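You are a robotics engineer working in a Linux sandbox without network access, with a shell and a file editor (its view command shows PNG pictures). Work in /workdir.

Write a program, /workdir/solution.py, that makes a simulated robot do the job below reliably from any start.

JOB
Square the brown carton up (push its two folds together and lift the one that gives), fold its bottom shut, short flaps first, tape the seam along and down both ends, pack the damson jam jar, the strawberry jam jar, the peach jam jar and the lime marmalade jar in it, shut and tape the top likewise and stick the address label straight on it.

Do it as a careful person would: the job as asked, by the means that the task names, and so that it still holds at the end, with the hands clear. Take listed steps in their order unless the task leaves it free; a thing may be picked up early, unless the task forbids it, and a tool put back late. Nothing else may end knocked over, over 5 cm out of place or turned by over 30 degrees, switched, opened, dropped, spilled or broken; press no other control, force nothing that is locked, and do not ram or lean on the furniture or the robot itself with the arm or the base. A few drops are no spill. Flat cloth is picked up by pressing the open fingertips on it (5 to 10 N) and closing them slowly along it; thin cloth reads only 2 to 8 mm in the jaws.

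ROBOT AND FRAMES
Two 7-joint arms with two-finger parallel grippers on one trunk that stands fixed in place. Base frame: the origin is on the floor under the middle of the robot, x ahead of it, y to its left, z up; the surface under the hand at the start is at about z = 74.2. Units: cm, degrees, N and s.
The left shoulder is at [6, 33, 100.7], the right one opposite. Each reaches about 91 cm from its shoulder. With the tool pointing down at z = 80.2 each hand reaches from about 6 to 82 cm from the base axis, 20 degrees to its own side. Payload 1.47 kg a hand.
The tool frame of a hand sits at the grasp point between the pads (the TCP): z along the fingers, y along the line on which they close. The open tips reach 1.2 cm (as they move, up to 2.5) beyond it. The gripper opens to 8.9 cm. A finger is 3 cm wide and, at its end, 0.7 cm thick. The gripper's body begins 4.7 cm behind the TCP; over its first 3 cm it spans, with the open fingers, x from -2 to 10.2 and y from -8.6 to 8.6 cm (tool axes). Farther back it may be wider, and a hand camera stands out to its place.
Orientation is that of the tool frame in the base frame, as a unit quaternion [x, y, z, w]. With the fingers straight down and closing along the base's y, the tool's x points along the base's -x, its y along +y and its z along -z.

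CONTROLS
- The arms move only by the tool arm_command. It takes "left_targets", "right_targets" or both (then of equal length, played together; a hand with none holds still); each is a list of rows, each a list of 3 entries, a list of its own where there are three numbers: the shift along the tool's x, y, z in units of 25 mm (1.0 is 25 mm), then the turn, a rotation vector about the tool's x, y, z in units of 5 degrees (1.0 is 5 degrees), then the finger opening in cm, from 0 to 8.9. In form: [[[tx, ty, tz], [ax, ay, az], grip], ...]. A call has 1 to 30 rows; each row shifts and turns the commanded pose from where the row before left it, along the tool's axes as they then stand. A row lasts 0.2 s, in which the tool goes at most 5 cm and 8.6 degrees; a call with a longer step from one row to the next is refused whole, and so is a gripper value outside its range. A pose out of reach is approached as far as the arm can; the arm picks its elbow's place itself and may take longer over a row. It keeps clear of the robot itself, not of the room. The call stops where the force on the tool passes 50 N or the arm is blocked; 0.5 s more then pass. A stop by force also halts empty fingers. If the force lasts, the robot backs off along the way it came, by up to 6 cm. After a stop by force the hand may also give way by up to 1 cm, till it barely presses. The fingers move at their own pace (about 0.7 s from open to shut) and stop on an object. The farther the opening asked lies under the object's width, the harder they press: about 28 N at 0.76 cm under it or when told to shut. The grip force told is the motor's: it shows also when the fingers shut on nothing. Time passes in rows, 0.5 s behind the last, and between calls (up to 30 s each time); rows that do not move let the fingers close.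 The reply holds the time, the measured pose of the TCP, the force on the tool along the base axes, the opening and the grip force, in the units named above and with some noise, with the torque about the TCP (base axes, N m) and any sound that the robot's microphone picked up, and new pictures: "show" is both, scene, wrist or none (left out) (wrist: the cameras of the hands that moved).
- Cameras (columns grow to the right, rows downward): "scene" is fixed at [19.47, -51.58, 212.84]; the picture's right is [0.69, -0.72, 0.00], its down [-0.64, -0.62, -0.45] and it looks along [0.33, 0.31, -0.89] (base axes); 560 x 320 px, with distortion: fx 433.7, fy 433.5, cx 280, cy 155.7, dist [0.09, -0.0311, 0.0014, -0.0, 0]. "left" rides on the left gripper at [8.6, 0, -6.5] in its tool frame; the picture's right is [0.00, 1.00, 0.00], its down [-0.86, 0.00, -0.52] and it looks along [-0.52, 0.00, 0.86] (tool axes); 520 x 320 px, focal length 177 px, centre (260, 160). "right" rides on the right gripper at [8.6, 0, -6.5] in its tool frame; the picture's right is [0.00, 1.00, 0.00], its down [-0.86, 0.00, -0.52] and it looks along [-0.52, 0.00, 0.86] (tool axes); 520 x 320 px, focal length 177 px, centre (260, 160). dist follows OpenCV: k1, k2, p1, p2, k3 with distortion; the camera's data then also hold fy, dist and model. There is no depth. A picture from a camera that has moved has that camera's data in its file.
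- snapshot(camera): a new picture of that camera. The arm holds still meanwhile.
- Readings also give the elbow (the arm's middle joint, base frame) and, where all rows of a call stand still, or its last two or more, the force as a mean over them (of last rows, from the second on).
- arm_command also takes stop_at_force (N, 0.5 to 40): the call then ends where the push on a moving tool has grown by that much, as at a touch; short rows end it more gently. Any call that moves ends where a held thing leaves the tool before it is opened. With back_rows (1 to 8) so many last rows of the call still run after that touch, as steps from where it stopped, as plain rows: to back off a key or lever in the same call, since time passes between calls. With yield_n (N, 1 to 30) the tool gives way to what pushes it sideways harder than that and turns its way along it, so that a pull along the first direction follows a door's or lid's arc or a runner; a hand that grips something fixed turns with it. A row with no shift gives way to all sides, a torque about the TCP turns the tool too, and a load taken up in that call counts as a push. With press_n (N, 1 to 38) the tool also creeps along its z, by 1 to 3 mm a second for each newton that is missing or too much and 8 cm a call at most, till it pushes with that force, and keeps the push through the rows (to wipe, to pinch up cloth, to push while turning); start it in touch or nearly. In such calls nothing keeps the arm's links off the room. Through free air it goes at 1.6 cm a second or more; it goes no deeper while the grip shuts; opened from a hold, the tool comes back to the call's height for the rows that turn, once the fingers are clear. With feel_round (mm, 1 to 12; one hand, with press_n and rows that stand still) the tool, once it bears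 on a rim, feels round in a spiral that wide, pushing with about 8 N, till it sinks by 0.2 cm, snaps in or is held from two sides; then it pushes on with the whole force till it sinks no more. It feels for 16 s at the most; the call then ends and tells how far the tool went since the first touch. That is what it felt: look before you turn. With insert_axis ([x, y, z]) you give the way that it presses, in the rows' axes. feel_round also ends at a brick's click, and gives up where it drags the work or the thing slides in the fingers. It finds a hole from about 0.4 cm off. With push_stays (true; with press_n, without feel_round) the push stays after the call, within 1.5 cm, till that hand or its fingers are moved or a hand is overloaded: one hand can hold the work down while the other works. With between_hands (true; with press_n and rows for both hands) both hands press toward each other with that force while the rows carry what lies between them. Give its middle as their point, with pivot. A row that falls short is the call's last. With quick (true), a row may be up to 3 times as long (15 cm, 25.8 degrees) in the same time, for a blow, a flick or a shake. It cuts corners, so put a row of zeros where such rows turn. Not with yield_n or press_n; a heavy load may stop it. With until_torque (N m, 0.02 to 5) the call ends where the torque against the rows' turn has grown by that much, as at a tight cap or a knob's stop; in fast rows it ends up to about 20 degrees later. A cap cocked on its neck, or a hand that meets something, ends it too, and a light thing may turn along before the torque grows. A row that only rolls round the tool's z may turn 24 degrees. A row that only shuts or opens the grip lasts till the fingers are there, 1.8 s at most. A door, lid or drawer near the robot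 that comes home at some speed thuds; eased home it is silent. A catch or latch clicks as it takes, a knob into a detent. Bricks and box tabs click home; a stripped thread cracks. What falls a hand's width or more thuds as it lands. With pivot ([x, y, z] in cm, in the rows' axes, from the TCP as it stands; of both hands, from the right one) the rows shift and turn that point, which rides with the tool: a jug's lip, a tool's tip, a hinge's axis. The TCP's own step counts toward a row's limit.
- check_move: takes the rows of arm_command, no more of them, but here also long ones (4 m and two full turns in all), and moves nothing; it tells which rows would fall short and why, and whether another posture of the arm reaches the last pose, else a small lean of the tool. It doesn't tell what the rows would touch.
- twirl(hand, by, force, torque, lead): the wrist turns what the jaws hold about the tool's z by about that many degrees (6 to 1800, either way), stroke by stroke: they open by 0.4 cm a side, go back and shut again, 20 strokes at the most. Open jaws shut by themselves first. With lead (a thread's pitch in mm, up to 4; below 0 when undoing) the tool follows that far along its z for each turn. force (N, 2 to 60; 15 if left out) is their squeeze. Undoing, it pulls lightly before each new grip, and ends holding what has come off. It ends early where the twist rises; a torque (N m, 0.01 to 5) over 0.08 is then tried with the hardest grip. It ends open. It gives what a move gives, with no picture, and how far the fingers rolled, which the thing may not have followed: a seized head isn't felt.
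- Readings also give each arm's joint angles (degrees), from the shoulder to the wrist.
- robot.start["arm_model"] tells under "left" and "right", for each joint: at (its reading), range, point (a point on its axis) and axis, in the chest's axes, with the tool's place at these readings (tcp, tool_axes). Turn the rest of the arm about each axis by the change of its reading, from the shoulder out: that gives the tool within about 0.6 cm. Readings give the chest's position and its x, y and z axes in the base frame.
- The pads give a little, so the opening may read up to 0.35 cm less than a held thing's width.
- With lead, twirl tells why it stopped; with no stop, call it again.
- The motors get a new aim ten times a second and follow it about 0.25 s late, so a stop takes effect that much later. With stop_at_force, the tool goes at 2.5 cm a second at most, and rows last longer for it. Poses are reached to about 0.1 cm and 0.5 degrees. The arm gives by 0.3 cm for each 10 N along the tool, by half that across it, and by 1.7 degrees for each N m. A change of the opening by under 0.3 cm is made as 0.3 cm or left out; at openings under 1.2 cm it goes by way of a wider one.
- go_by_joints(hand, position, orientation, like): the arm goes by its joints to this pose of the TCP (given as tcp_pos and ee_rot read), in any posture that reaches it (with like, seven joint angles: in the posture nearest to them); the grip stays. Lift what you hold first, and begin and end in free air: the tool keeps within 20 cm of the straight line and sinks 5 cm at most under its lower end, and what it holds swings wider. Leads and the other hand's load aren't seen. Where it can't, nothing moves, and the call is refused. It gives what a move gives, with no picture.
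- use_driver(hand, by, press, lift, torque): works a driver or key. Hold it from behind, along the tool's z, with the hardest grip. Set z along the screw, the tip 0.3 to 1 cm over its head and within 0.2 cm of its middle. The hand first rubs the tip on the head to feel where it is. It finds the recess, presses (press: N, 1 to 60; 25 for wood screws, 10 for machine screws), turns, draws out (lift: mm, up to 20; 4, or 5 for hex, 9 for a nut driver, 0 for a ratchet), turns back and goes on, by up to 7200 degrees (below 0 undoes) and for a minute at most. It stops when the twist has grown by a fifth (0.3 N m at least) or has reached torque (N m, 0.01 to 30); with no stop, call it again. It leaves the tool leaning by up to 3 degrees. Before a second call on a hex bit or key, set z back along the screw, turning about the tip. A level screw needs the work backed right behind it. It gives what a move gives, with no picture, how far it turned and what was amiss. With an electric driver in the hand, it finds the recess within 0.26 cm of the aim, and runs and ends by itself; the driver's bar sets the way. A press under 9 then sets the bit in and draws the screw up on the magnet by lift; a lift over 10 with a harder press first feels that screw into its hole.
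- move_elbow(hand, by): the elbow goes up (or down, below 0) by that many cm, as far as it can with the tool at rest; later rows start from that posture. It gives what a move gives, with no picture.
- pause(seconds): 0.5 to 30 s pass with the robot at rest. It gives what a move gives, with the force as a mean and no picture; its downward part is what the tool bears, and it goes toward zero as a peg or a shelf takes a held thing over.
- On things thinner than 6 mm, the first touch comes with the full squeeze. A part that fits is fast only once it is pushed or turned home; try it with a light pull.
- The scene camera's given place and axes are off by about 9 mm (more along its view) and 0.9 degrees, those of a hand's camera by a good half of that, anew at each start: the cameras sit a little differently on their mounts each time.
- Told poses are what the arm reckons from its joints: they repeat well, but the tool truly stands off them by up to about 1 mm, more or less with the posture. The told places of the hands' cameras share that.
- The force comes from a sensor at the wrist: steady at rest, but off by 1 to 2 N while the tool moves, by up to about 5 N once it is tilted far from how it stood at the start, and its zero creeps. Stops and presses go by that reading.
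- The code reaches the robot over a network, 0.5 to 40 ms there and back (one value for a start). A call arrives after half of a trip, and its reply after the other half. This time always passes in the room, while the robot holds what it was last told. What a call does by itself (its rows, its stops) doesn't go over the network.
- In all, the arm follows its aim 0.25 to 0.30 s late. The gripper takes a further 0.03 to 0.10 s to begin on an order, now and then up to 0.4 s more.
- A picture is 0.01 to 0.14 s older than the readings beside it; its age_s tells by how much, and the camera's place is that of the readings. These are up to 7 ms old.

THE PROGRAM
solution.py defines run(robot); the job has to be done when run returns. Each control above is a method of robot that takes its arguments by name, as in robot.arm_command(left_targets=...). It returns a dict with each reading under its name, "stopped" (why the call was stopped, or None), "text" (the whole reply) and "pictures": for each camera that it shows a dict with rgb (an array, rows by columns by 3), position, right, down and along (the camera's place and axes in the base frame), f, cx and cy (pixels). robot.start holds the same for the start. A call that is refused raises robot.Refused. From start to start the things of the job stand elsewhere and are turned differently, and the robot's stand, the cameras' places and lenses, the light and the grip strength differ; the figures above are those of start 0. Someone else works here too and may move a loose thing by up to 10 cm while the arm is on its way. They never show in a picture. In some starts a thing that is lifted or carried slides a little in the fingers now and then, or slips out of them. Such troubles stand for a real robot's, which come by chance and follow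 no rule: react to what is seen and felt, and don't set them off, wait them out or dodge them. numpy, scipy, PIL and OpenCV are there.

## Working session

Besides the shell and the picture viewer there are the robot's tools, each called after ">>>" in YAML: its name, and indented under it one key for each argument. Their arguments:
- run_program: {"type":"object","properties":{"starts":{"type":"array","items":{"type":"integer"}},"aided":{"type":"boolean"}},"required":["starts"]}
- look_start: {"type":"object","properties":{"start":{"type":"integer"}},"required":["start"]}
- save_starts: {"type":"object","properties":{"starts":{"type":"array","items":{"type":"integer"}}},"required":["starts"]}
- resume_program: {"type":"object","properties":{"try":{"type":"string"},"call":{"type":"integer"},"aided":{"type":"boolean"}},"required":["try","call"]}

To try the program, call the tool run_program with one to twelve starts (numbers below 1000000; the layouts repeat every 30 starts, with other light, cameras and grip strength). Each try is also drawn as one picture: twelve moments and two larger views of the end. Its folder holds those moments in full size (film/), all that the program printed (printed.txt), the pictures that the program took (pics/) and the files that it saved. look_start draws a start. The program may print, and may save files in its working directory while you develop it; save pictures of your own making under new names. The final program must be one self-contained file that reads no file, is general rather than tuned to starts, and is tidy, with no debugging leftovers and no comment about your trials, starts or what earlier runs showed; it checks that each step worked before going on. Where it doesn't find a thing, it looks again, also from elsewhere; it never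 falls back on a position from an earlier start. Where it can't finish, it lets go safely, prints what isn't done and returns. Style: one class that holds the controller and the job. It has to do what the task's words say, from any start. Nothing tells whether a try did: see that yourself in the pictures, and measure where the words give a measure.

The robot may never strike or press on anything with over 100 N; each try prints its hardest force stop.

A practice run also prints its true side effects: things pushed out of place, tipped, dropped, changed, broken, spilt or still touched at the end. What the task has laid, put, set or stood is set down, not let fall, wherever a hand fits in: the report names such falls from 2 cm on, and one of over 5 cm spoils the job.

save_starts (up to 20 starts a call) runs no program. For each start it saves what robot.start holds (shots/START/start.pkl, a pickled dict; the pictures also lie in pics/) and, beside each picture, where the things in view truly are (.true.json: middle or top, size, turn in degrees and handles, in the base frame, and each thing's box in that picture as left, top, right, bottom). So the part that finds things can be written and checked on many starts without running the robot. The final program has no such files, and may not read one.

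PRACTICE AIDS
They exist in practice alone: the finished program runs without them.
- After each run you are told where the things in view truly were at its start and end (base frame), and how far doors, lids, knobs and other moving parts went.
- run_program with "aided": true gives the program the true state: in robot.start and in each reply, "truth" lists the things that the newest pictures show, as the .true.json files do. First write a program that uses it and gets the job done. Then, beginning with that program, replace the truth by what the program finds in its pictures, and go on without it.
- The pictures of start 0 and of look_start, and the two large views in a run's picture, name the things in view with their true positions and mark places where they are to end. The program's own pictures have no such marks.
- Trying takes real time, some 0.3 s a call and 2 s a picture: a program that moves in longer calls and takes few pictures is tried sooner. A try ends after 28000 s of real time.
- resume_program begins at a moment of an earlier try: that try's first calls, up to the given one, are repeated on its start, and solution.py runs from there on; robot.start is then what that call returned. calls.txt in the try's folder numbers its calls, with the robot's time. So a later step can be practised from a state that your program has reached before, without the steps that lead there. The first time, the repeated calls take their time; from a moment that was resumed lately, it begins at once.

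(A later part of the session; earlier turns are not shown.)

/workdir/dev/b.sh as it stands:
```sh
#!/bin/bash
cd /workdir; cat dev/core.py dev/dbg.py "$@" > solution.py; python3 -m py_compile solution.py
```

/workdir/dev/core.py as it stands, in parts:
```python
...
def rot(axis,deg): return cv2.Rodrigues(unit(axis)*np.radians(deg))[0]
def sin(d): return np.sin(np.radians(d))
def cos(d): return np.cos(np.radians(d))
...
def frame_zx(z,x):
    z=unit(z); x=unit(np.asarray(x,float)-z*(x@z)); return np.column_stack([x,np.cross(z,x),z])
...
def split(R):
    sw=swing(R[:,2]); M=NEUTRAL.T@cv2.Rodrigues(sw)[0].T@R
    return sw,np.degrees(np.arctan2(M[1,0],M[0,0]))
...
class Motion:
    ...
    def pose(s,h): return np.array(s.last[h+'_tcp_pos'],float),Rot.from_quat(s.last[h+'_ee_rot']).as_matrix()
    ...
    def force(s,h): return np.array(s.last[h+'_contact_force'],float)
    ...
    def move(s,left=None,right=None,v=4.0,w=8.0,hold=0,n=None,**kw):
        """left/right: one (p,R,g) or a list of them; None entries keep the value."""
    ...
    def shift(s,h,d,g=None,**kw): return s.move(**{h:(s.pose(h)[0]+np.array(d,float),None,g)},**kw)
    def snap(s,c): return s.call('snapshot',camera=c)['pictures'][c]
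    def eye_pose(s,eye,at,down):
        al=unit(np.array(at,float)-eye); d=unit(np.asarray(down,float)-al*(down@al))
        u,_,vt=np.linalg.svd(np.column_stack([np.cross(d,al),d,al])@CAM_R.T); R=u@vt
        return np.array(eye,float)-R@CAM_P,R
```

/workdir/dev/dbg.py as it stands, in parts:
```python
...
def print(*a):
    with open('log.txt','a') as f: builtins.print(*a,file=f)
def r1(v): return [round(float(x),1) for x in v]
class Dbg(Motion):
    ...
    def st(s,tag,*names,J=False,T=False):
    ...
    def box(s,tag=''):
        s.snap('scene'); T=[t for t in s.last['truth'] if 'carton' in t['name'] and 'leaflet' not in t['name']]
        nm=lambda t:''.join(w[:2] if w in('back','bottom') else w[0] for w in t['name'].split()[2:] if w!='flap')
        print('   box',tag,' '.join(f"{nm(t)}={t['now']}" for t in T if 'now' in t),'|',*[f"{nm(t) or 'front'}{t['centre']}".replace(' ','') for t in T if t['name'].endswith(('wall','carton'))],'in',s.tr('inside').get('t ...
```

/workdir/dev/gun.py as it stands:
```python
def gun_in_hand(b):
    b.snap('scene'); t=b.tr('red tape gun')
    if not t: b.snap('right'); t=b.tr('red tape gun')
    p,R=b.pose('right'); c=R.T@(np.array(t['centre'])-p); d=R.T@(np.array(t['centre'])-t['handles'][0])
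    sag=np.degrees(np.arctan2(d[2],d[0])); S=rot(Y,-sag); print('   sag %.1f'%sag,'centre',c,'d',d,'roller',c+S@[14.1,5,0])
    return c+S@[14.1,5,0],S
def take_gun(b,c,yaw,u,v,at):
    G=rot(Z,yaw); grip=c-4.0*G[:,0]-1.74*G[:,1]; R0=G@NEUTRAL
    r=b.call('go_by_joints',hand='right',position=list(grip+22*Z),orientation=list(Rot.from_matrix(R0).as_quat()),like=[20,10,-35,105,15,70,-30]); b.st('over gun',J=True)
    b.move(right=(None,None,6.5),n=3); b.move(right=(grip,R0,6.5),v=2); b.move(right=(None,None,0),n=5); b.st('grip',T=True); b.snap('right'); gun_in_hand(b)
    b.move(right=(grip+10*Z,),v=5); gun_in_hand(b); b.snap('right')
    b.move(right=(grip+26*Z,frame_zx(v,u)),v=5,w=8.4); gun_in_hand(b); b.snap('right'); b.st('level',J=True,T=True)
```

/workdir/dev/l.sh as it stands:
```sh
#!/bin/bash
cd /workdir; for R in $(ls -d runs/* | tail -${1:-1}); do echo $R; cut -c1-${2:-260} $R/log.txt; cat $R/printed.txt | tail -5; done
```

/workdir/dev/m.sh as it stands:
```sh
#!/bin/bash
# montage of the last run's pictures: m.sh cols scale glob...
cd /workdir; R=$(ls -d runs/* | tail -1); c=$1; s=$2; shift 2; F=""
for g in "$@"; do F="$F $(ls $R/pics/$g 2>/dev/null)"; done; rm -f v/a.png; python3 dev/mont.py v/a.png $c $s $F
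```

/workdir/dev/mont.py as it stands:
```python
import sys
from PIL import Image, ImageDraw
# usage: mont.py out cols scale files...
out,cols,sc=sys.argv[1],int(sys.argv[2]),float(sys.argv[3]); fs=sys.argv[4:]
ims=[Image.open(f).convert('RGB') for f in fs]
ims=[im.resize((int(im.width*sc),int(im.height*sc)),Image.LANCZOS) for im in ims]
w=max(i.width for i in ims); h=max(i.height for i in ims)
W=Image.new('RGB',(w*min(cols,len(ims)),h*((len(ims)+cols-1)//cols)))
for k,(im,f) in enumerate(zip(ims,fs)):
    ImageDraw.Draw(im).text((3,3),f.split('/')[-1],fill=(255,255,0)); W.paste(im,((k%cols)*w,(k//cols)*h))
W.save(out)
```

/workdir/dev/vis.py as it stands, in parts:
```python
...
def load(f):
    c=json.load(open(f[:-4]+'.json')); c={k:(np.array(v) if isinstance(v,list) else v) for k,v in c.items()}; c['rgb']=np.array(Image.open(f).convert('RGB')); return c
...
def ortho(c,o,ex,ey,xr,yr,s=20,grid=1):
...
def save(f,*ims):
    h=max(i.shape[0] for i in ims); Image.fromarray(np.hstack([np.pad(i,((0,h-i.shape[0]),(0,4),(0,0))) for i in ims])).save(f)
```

>>> run_program:
  starts: [0]
  aided: true

```text
start 0: the program ran to its end; ended at 10 s after 9 calls; force stops 0; side effects: none; picture: runs/033_start0/film.png
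truly, at the start (base frame, cm): brown carton middle [60.0, -11.0, 74.4], turned -90.0 degrees; damson jam jar middle [53.1, 16.0, 77.1], turned -117.0 degrees; brown carton inside top [56.0, -11.0, 81.5], turned -90.0 degrees; strawberry jam jar middle [47.0, 5.7, 77.2], turned 133.0 degrees; peach jam jar middle [49.5, 25.4, 77.1], turned 138.0 degrees; lime marmalade jar middle [63.3, 19.9, 77.1], turned 174.0 degrees; address label middle [71.0, 13.0, 81.5], turned -90.0 degrees; brown carton left bottom flap middle [52.3, -8.0, 75.0], turned to 0.0 degrees (shut 90.0, open 0.0); brown carton front bottom flap middle [51.9, -11.0, 74.4], turned to 0.0 degrees (shut 90.0, open 0.0); brown carton back bottom flap middle [51.9, -25.0, 75.3], turned to 0.0 degrees (shut 90.0, open 0.0); brown carton left wall middle [60.0, -8.0, 75.0], turned to 2.0 degrees (shut 90.0, open 0.0); brown carton back wall middle [60.0, -25.0, 75.3], turned to 178.0 degrees (shut 90.0, open 0.0); brown carton left top flap middle [67.7, -8.0, 75.0], turned to 0.0 degrees (shut 90.0, open 0.0); brown carton front top flap middle [68.1, -11.0, 74.4], turned to 0.0 degrees (shut 90.0, open 0.0); brown carton back top flap middle [68.1, -25.0, 75.3], turned to 0.0 degrees (shut 90.0, open 0.0)
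truly, at the end (base frame, cm): brown carton middle [60.0, -11.0, 74.4], turned -90.0 degrees; damson jam jar middle [53.1, 16.0, 77.1], turned -117.0 degrees; brown carton inside top [56.0, -11.0, 81.5], turned -90.0 degrees; strawberry jam jar middle [47.0, 5.7, 77.2], turned 133.0 degrees; peach jam jar middle [49.5, 25.4, 77.1], turned 138.0 degrees; lime marmalade jar middle [63.3, 19.9, 77.1], turned 174.0 degrees; address label middle [71.0, 13.0, 81.5], turned -90.0 degrees; red tape gun middle [63.4, -48.3, 76.9], turned 5.0 degrees; tower post middle [76.3, -83.1, 80.9], turned -90.0 degrees; brass finial middle [71.7, -83.1, 76.6], turned -90.0 degrees; carton leaflet middle [91.4, -38.0, 87.3], turned -90.0 degrees; tower post middle [76.3, -87.3, 80.9], turned -90.0 degrees; brass finial middle [71.7, -87.3, 76.6], turned -90.0 degrees; fruit press leaflet middle [90.6, -85.0, 87.3], turned 90.0 degrees; brass finial middle [71.7, -91.5, 76.6], turned -90.0 degrees; wooden chamber cover middle [61.5, -89.5, 74.8], turned -90.0 degrees
truly, parts that move: brown carton left bottom flap turns from 90 (shut) to 0 (open) degrees: 0 at the start, 0 to 0 on the way, 0 at the end; brown carton front bottom flap turns from 90 (shut) to 0 (open) degrees: 0 at the start, 0 to 0 on the way, 0 at the end; brown carton back bottom flap turns from 90 (shut) to 0 (open) degrees: 0 at the start, 0 to 0 on the way, 0 at the end; brown carton left wall turns from 90 (shut) to 0 (open) degrees: 2 at the start, 2 to 2 on the way, 2 at the end; brown carton back wall turns from 90 (shut) to 0 (open) degrees: 178 at the start, 178 to 178 on the way, 178 at the end; brown carton left top flap turns from 90 (shut) to 0 (open) degrees: 0 at the start, 0 to 0 on the way, 0 at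 the end; brown carton front top flap turns from 90 (shut) to 0 (open) degrees: 0 at the start, 0 to 0 on the way, 0 at the end; brown carton back top flap turns from 90 (shut) to 0 (open) degrees: 0 at the start, 0 to 0 on the way, 0 at the end
```

```bash
cd /workdir; dev/l.sh 1 220 | sed 's/| .* in /| in /'; dev/m.sh 2 1.8 '00[1-9]_right.png' '01*_right.png'
```

```text
runs/033_start0
  !! 2  ['right hand out of reach, approached as far as the arm can: row 9 (row 9: the arm is stretched; short by 1.0 cm and 3.0 degrees)'] [[-17.1, 67.5, -22.4, 22.8, 21.0, 91.4, -94.4]]
2 v L [39.8,23.6,106.5] F [0.0,0.1,-0.1] w8.9 [36,-26,-16,122,-6,82,-157] R [71.9,-58.8,89.5] F [-0.2,-0.1,0.0] w8.9 [-17,67,-22,22,21,91,-94]
  !! 4  ['right hand out of reach, approached as far as the arm can: row 1 (row 1: the arm is stretched; short by 1.5 cm and 5.0 degrees)'] [[-17.2, 65.4, -17.7, 26.7, 16.4, 89.1, -94.8]]
4 v L [39.8,23.6,106.6] F [-0.1,0.2,0.1] w8.9 [36,-26,-16,122,-6,82,-157] R [71.9,-58.7,89.3] F [0.1,-0.3,0.1] w8.9 [-17,65,-17,26,16,89,-94]
  !! 6  ['right hand out of reach, approached as far as the arm can: row 1 (row 1: the arm is stretched; short by 0.8 cm and 3.0 degrees)'] [[-18.8, 64.4, -8.9, 28.7, 8.2, 86.9, -96.3]]
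6 v L [39.8,23.6,106.6] F [-0.2,0.2,0.1] w8.9 [36,-26,-16,122,-6,82,-157] R [72.2,-58.5,88.7] F [0.4,0.2,0.2] w8.9 [-18,64,-8,28,8,86,-96]
  !! 8  ['right hand out of reach, approached as far as the arm can: row 1 (row 1: the arm is stretched; short by 2.3 cm and 6.0 degrees)'] [[-19.4, 67.1, -8.0, 24.1, 7.6, 88.9, -96.9]]
8 v L [39.8,23.6,106.6] F [0.0,0.1,0.1] w8.9 [36,-26,-16,122,-6,82,-157] R [72.4,-58.6,88.5] F [-0.2,-0.1,-0.1] w8.9 [-19,67,-8,24,7,88,-96]
```

View /workdir/v/a.png

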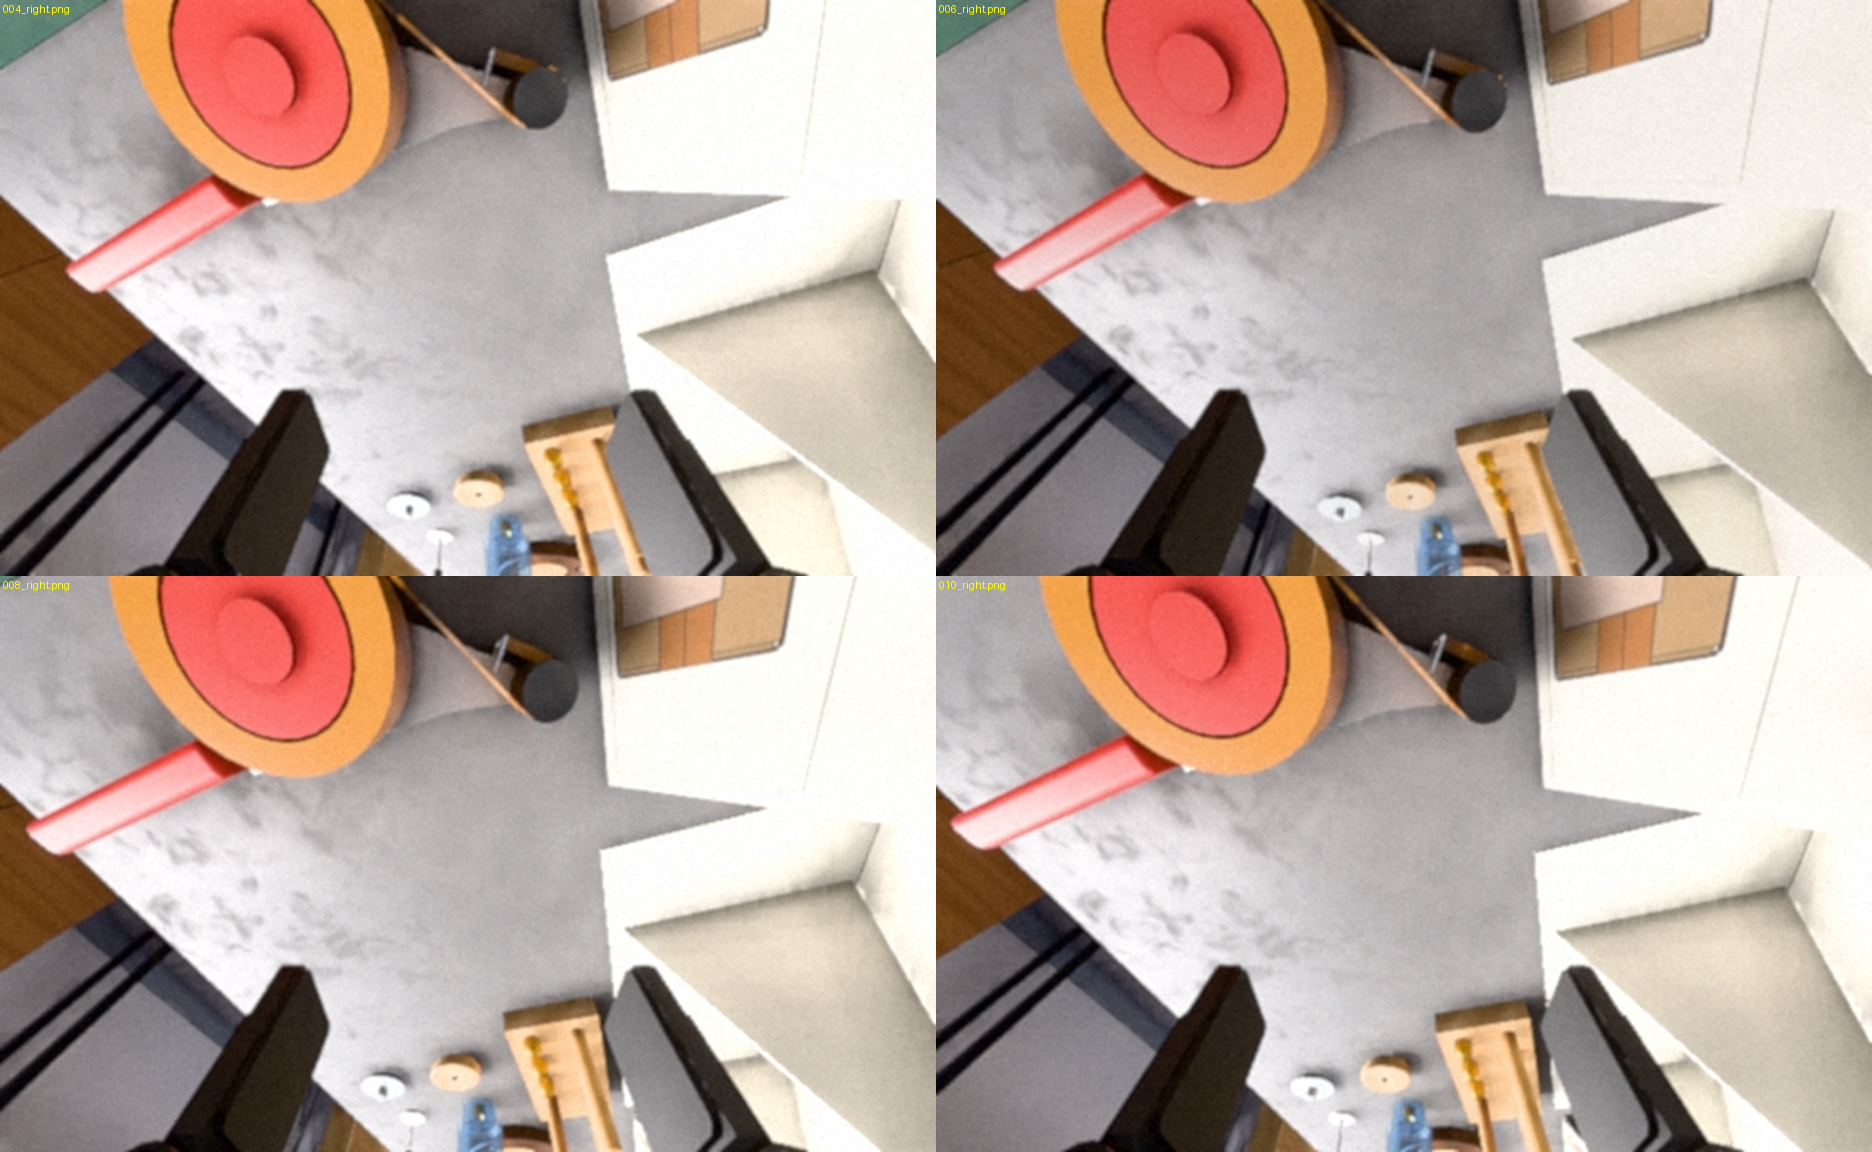

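```bash
cd /workdir; python3 - <<'E'
exec(open('dev/vis.py').read())
u=np.array([np.cos(.087),np.sin(.087),0]); w=np.array([-u[1],u[0],0])
ims=[]
for f in('runs/033_start0/pics/010_right.png','runs/006_start0/pics/006_right.png'):
    c=load(f); print(c['position']); im=ortho(c,[63.4,-48.3,79.4],u,w,(6,17),(-8,3),s=70)
    ims.append(np.uint8(255*(im/255.)**0.7))
save('v/a.png',*ims)
E
```

```text
[ 74.58 -50.32  96.41]
[ 77.   -50.9   92.12]
```

View /workdir/v/a.png

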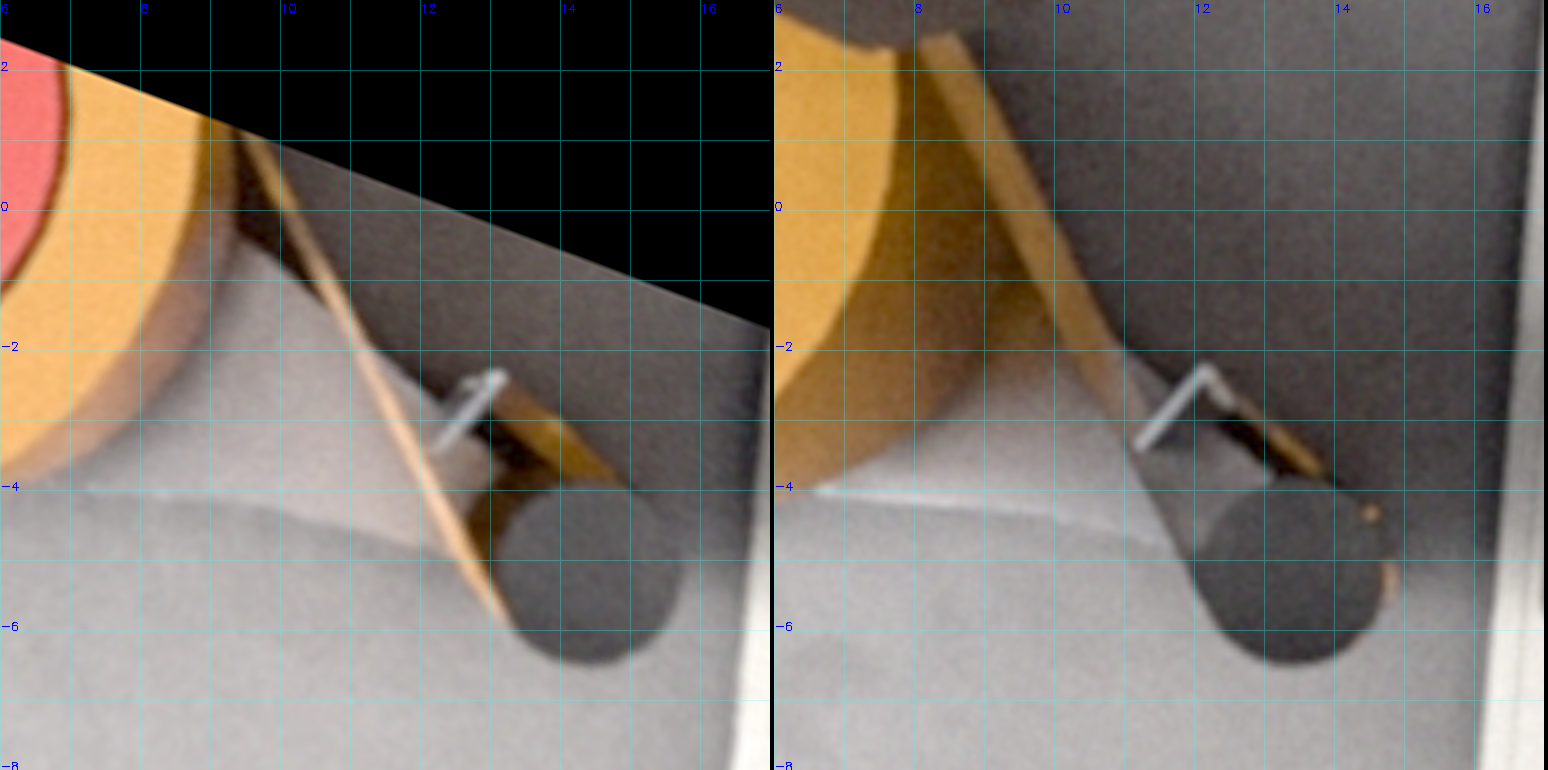

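```bash
cd /workdir; cat > dev/e19.py <<'E'
def run(robot):
    b=Dbg(robot); u=rot(Z,-21)@X; v=np.cross(Z,u); top=np.array([56.5,-17.2,90.76]); roller=np.array([18.08,3.3,0.43]); S=rot(Y,-1.2)
    def gun(s,h,psi,t=0):
        R=frame_zx(v,u*sin(psi)-Z*cos(psi))@S.T; return top+s*u+h*Z+t*v-R@roller,R,0
    def T(tag):
        p,R=b.pose('right'); q=p+R@roller-top
        print(b.ncall,tag,r1([q@u,q@v,q[2]]),'F',r1([b.force('right')@u,b.force('right')@v,b.force('right')[2]]),b.last.get('sound'),[l for l in b.last['text'].split('\n') if 'ound' in l])
    b.shift('left',3*Z-3*u,v=1.5)
    b.move(left=[(b.pose('left')[0]+16*v+5*Z,),(*b.eye_pose(top-5*u+22*v+15*Z,top+3*u,-Z),0)]); b.st('eye',J=True); b.snap('left'); b.box()
    b.move(right=[gun(4,0.95,p) for p in(27,36,45)],w=5,hold=2); T('45'); b.snap('left')
    for s,h in((2,0.95),(0,0.95),(0,0.6),(-2,0.6),(-2,0.3),(-4,0.3),(-6,0.3),(-6,1.0)):
        b.move(right=gun(s,h,45),v=0.5,hold=2); T('roll')
    b.snap('left'); b.box()
    for h in(2,3.5,5):
        b.move(right=gun(-6,h,45),v=0.5,hold=2); T('lift')
    b.snap('left'); b.box(); print(b.last['text'][-900:])
E
dev/b.sh dev/flap.py dev/gun.py dev/e19.py
```

```text
(no output)
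```

>>> resume_program:
  try: "031_start0"
  call: 136
  aided: true

```text
start 0: the program ran to its end; ended at 216 s after 21 calls; force stops 0; side effects: jp gun is still touched; picture: runs/034_start0/film.png
truly, at the start (base frame, cm): brown carton middle [60.0, -11.0, 74.4], turned -90.0 degrees; damson jam jar middle [53.1, 16.0, 77.1], turned -117.0 degrees; brown carton inside top [56.0, -11.0, 81.5], turned -90.0 degrees; strawberry jam jar middle [47.0, 5.7, 77.2], turned 133.0 degrees; peach jam jar middle [49.5, 25.4, 77.1], turned 138.0 degrees; lime marmalade jar middle [63.3, 19.9, 77.1], turned 174.0 degrees; address label middle [71.0, 13.0, 81.5], turned -90.0 degrees; brown carton left bottom flap middle [52.3, -8.0, 75.0], turned to 0.0 degrees (shut 90.0, open 0.0); brown carton front bottom flap middle [51.9, -11.0, 74.4], turned to 0.0 degrees (shut 90.0, open 0.0); brown carton back bottom flap middle [51.9, -25.0, 75.3], turned to 0.0 degrees (shut 90.0, open 0.0); brown carton left wall middle [60.0, -8.0, 75.0], turned to 2.0 degrees (shut 90.0, open 0.0); brown carton back wall middle [60.0, -25.0, 75.3], turned to 178.0 degrees (shut 90.0, open 0.0); brown carton left top flap middle [67.7, -8.0, 75.0], turned to 0.0 degrees (shut 90.0, open 0.0); brown carton front top flap middle [68.1, -11.0, 74.4], turned to 0.0 degrees (shut 90.0, open 0.0); brown carton back top flap middle [68.1, -25.0, 75.3], turned to 0.0 degrees (shut 90.0, open 0.0)
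truly, at the end (base frame, cm): damson jam jar middle [53.1, 16.0, 77.1], turned -117.0 degrees; strawberry jam jar middle [47.0, 5.6, 77.2], turned 131.0 degrees; peach jam jar middle [49.5, 25.4, 77.1], turned 138.0 degrees; address label middle [71.0, 13.0, 81.5], turned -90.0 degrees; red tape gun middle [48.7, -14.4, 105.2], turned -20.0 degrees; label feeder middle [73.6, 13.0, 77.7], turned -90.0 degrees; biscuit press leaflet middle [90.6, 6.0, 87.3], turned 90.0 degrees
truly, parts that move: brown carton left bottom flap turns from 90 (shut) to 0 (open) degrees: 0 at the start, 0 to 89.5 on the way, 87.2 at the end; brown carton front bottom flap turns from 90 (shut) to 0 (open) degrees: 0 at the start, 0 to 86.3 on the way, 52.3 at the end; brown carton back bottom flap turns from 90 (shut) to 0 (open) degrees: 0 at the start, 0 to 86.4 on the way, 50.1 at the end; brown carton left wall turns from 90 (shut) to 0 (open) degrees: 2 at the start, 2 to 90.6 on the way, 89.5 at the end; brown carton back wall turns from 90 (shut) to 0 (open) degrees: 178 at the start, 89.4 to 178 on the way, 90.5 at the end; brown carton left top flap turns from 90 (shut) to 0 (open) degrees: 0 at the start, 0 to 0 on the way, 0 at the end; brown carton front top flap turns from 90 (shut) to 0 (open) degrees: 0 at the start, 0 to 1.2 on the way, 0.8 at the end; brown carton back top flap turns from 90 (shut) to 0 (open) degrees: 0 at the start, 0 to 0.4 on the way, 0.4 at the end
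```

```bash
cd /workdir; dev/l.sh 1 220 | sed 's/| .* in /| in /'; dev/m.sh 2 1.6 '*_left.png'
```

```text
runs/034_start0
2 eye L [59.6,-3.7,97.0] F [0.0,-0.7,1.0] w0.0 [18,33,-8,103,99,85,-136] R [58.3,-15.3,109.6] F [1.1,-0.3,-3.4] w2.2 [-10,0,1,127,97,78,33]
   box  babo=52.4 baw=90.2 rbo=87.0 lbo=87.0 fbo=52.3 bat=0.4 lw=89.8 ft=0.8 | in [51.2, -11.9, 89.8] -24.0
5 45 [3.8, -0.1, 0.9] F [2.5, 0.4, -2.1] None []
7 roll [2.1, 0.0, 0.9] F [1.8, 0.1, -2.3] None []
8 roll [0.2, 0.0, 1.1] F [1.6, 0.2, -2.7] None []
9 roll [-0.1, -0.1, 0.6] F [2.0, 0.2, -2.6] None []
10 roll [-2.1, 0.1, 0.5] F [1.6, 0.1, -2.8] None []
11 roll [-1.9, -0.1, 0.5] F [2.1, 0.4, -2.3] None []
12 roll [-4.0, 0.0, 0.2] F [2.4, -0.1, -1.9] None []
13 roll [-6.0, -0.0, 0.4] F [1.8, 0.0, -1.9] None []
14 roll [-6.2, 0.0, 0.9] F [1.9, 0.3, -2.4] None []
   box  fbo=61.8 babo=50.1 rbo=87.5 baw=90.5 rw=89.5 lbo=87.9 bat=0.4 rt=0.6 | in [42.0, -8.2, 89.6] -32.0
17 lift [-6.0, -0.0, 2.0] F [1.7, -0.1, -3.4] None []
18 lift [-6.0, 0.0, 3.5] F [1.5, 0.3, -3.6] None []
19 lift [-6.0, -0.0, 5.1] F [1.6, 0.4, -3.4] None []
   box   | in None None
taken
```

View /workdir/v/a.png

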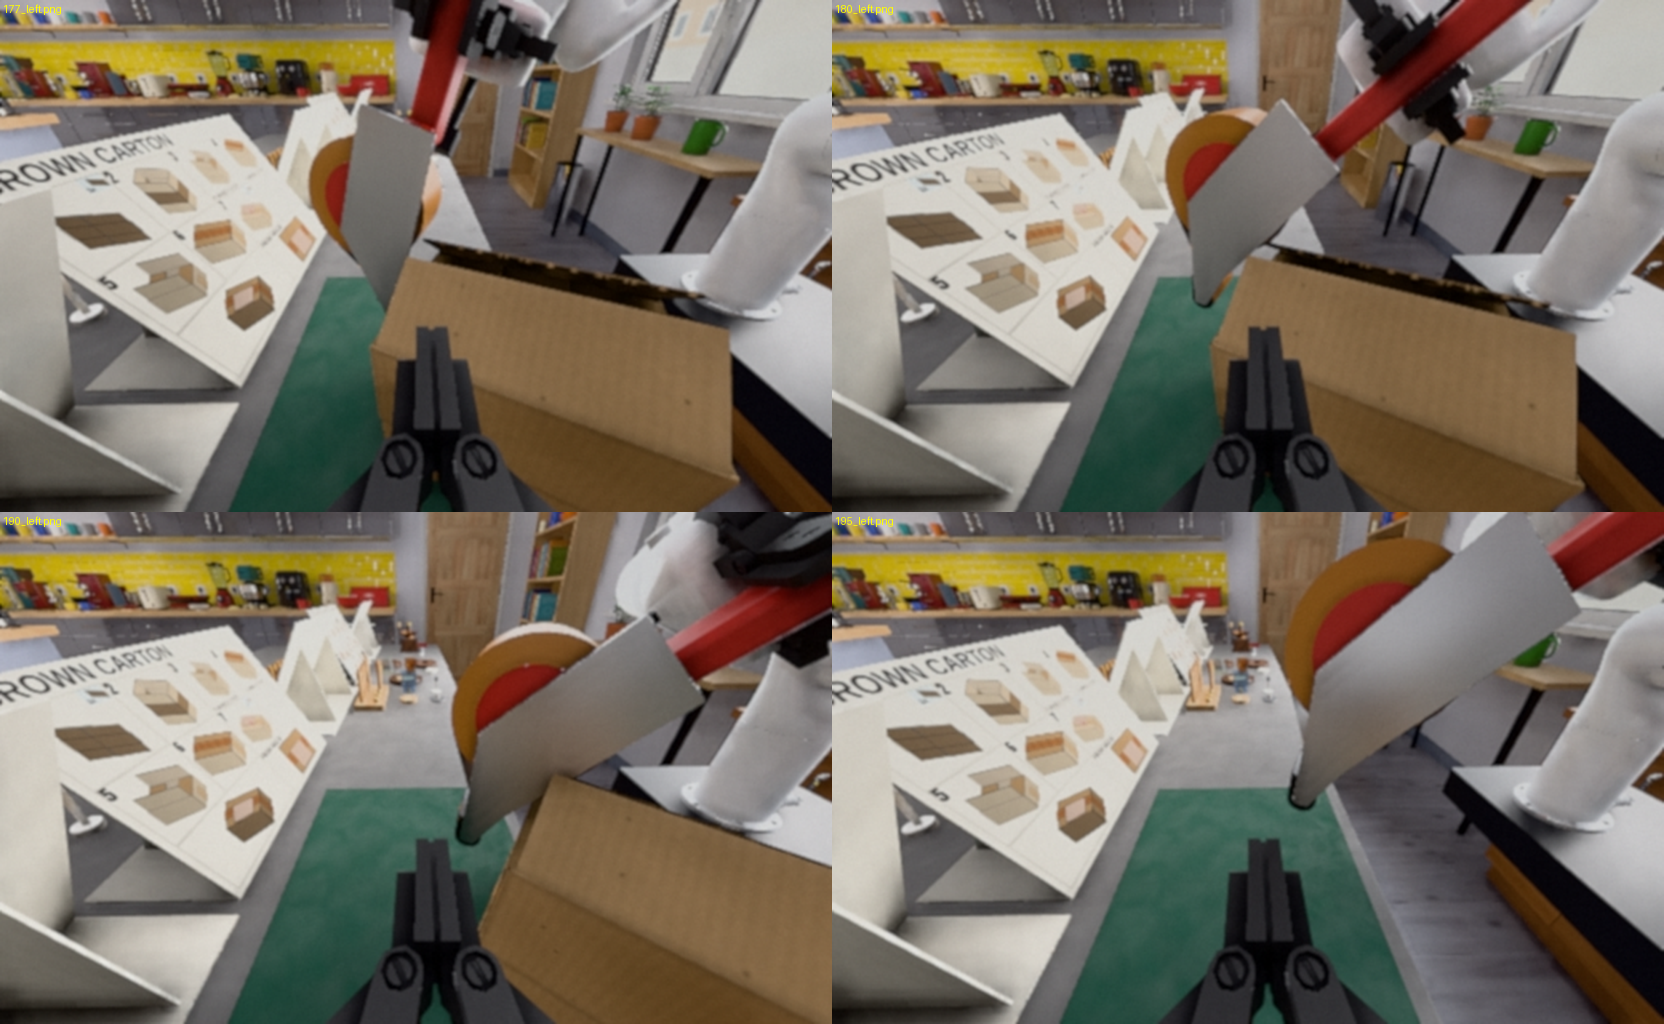

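```bash
cd /workdir; ls; ls dev runs
```

```text
__pycache__
dev
pics
runs
shots
solution.py
start0
v
dev:
b.sh
core.py
dbg.py
e1.py
e10.py
e11.py
e12.py
e13.py
e14.py
e15.py
e16.py
e17.py
e18.py
e19.py
e2.py
e3.py
e4.py
e5.py
e6.py
e7.py
e8.py
e9.py
flap.py
gun.py
kin.py
l.sh
lib0.py
m.sh
mont.py
off.py
vis.py

runs:
002_start1
004_start0
005_start0
006_start0
007_start0
008_start0
009_start0
010_start0
011_start0
012_start0
013_start0
014_start0
015_start0
016_start0
017_start0
018_start0
019_start0
020_start0
021_start0
022_start0
023_start0
024_start0
025_start0
026_start0
027_start0
028_start0
029_start0
030_start0
031_start0
032_start0
033_start0
034_start0
```

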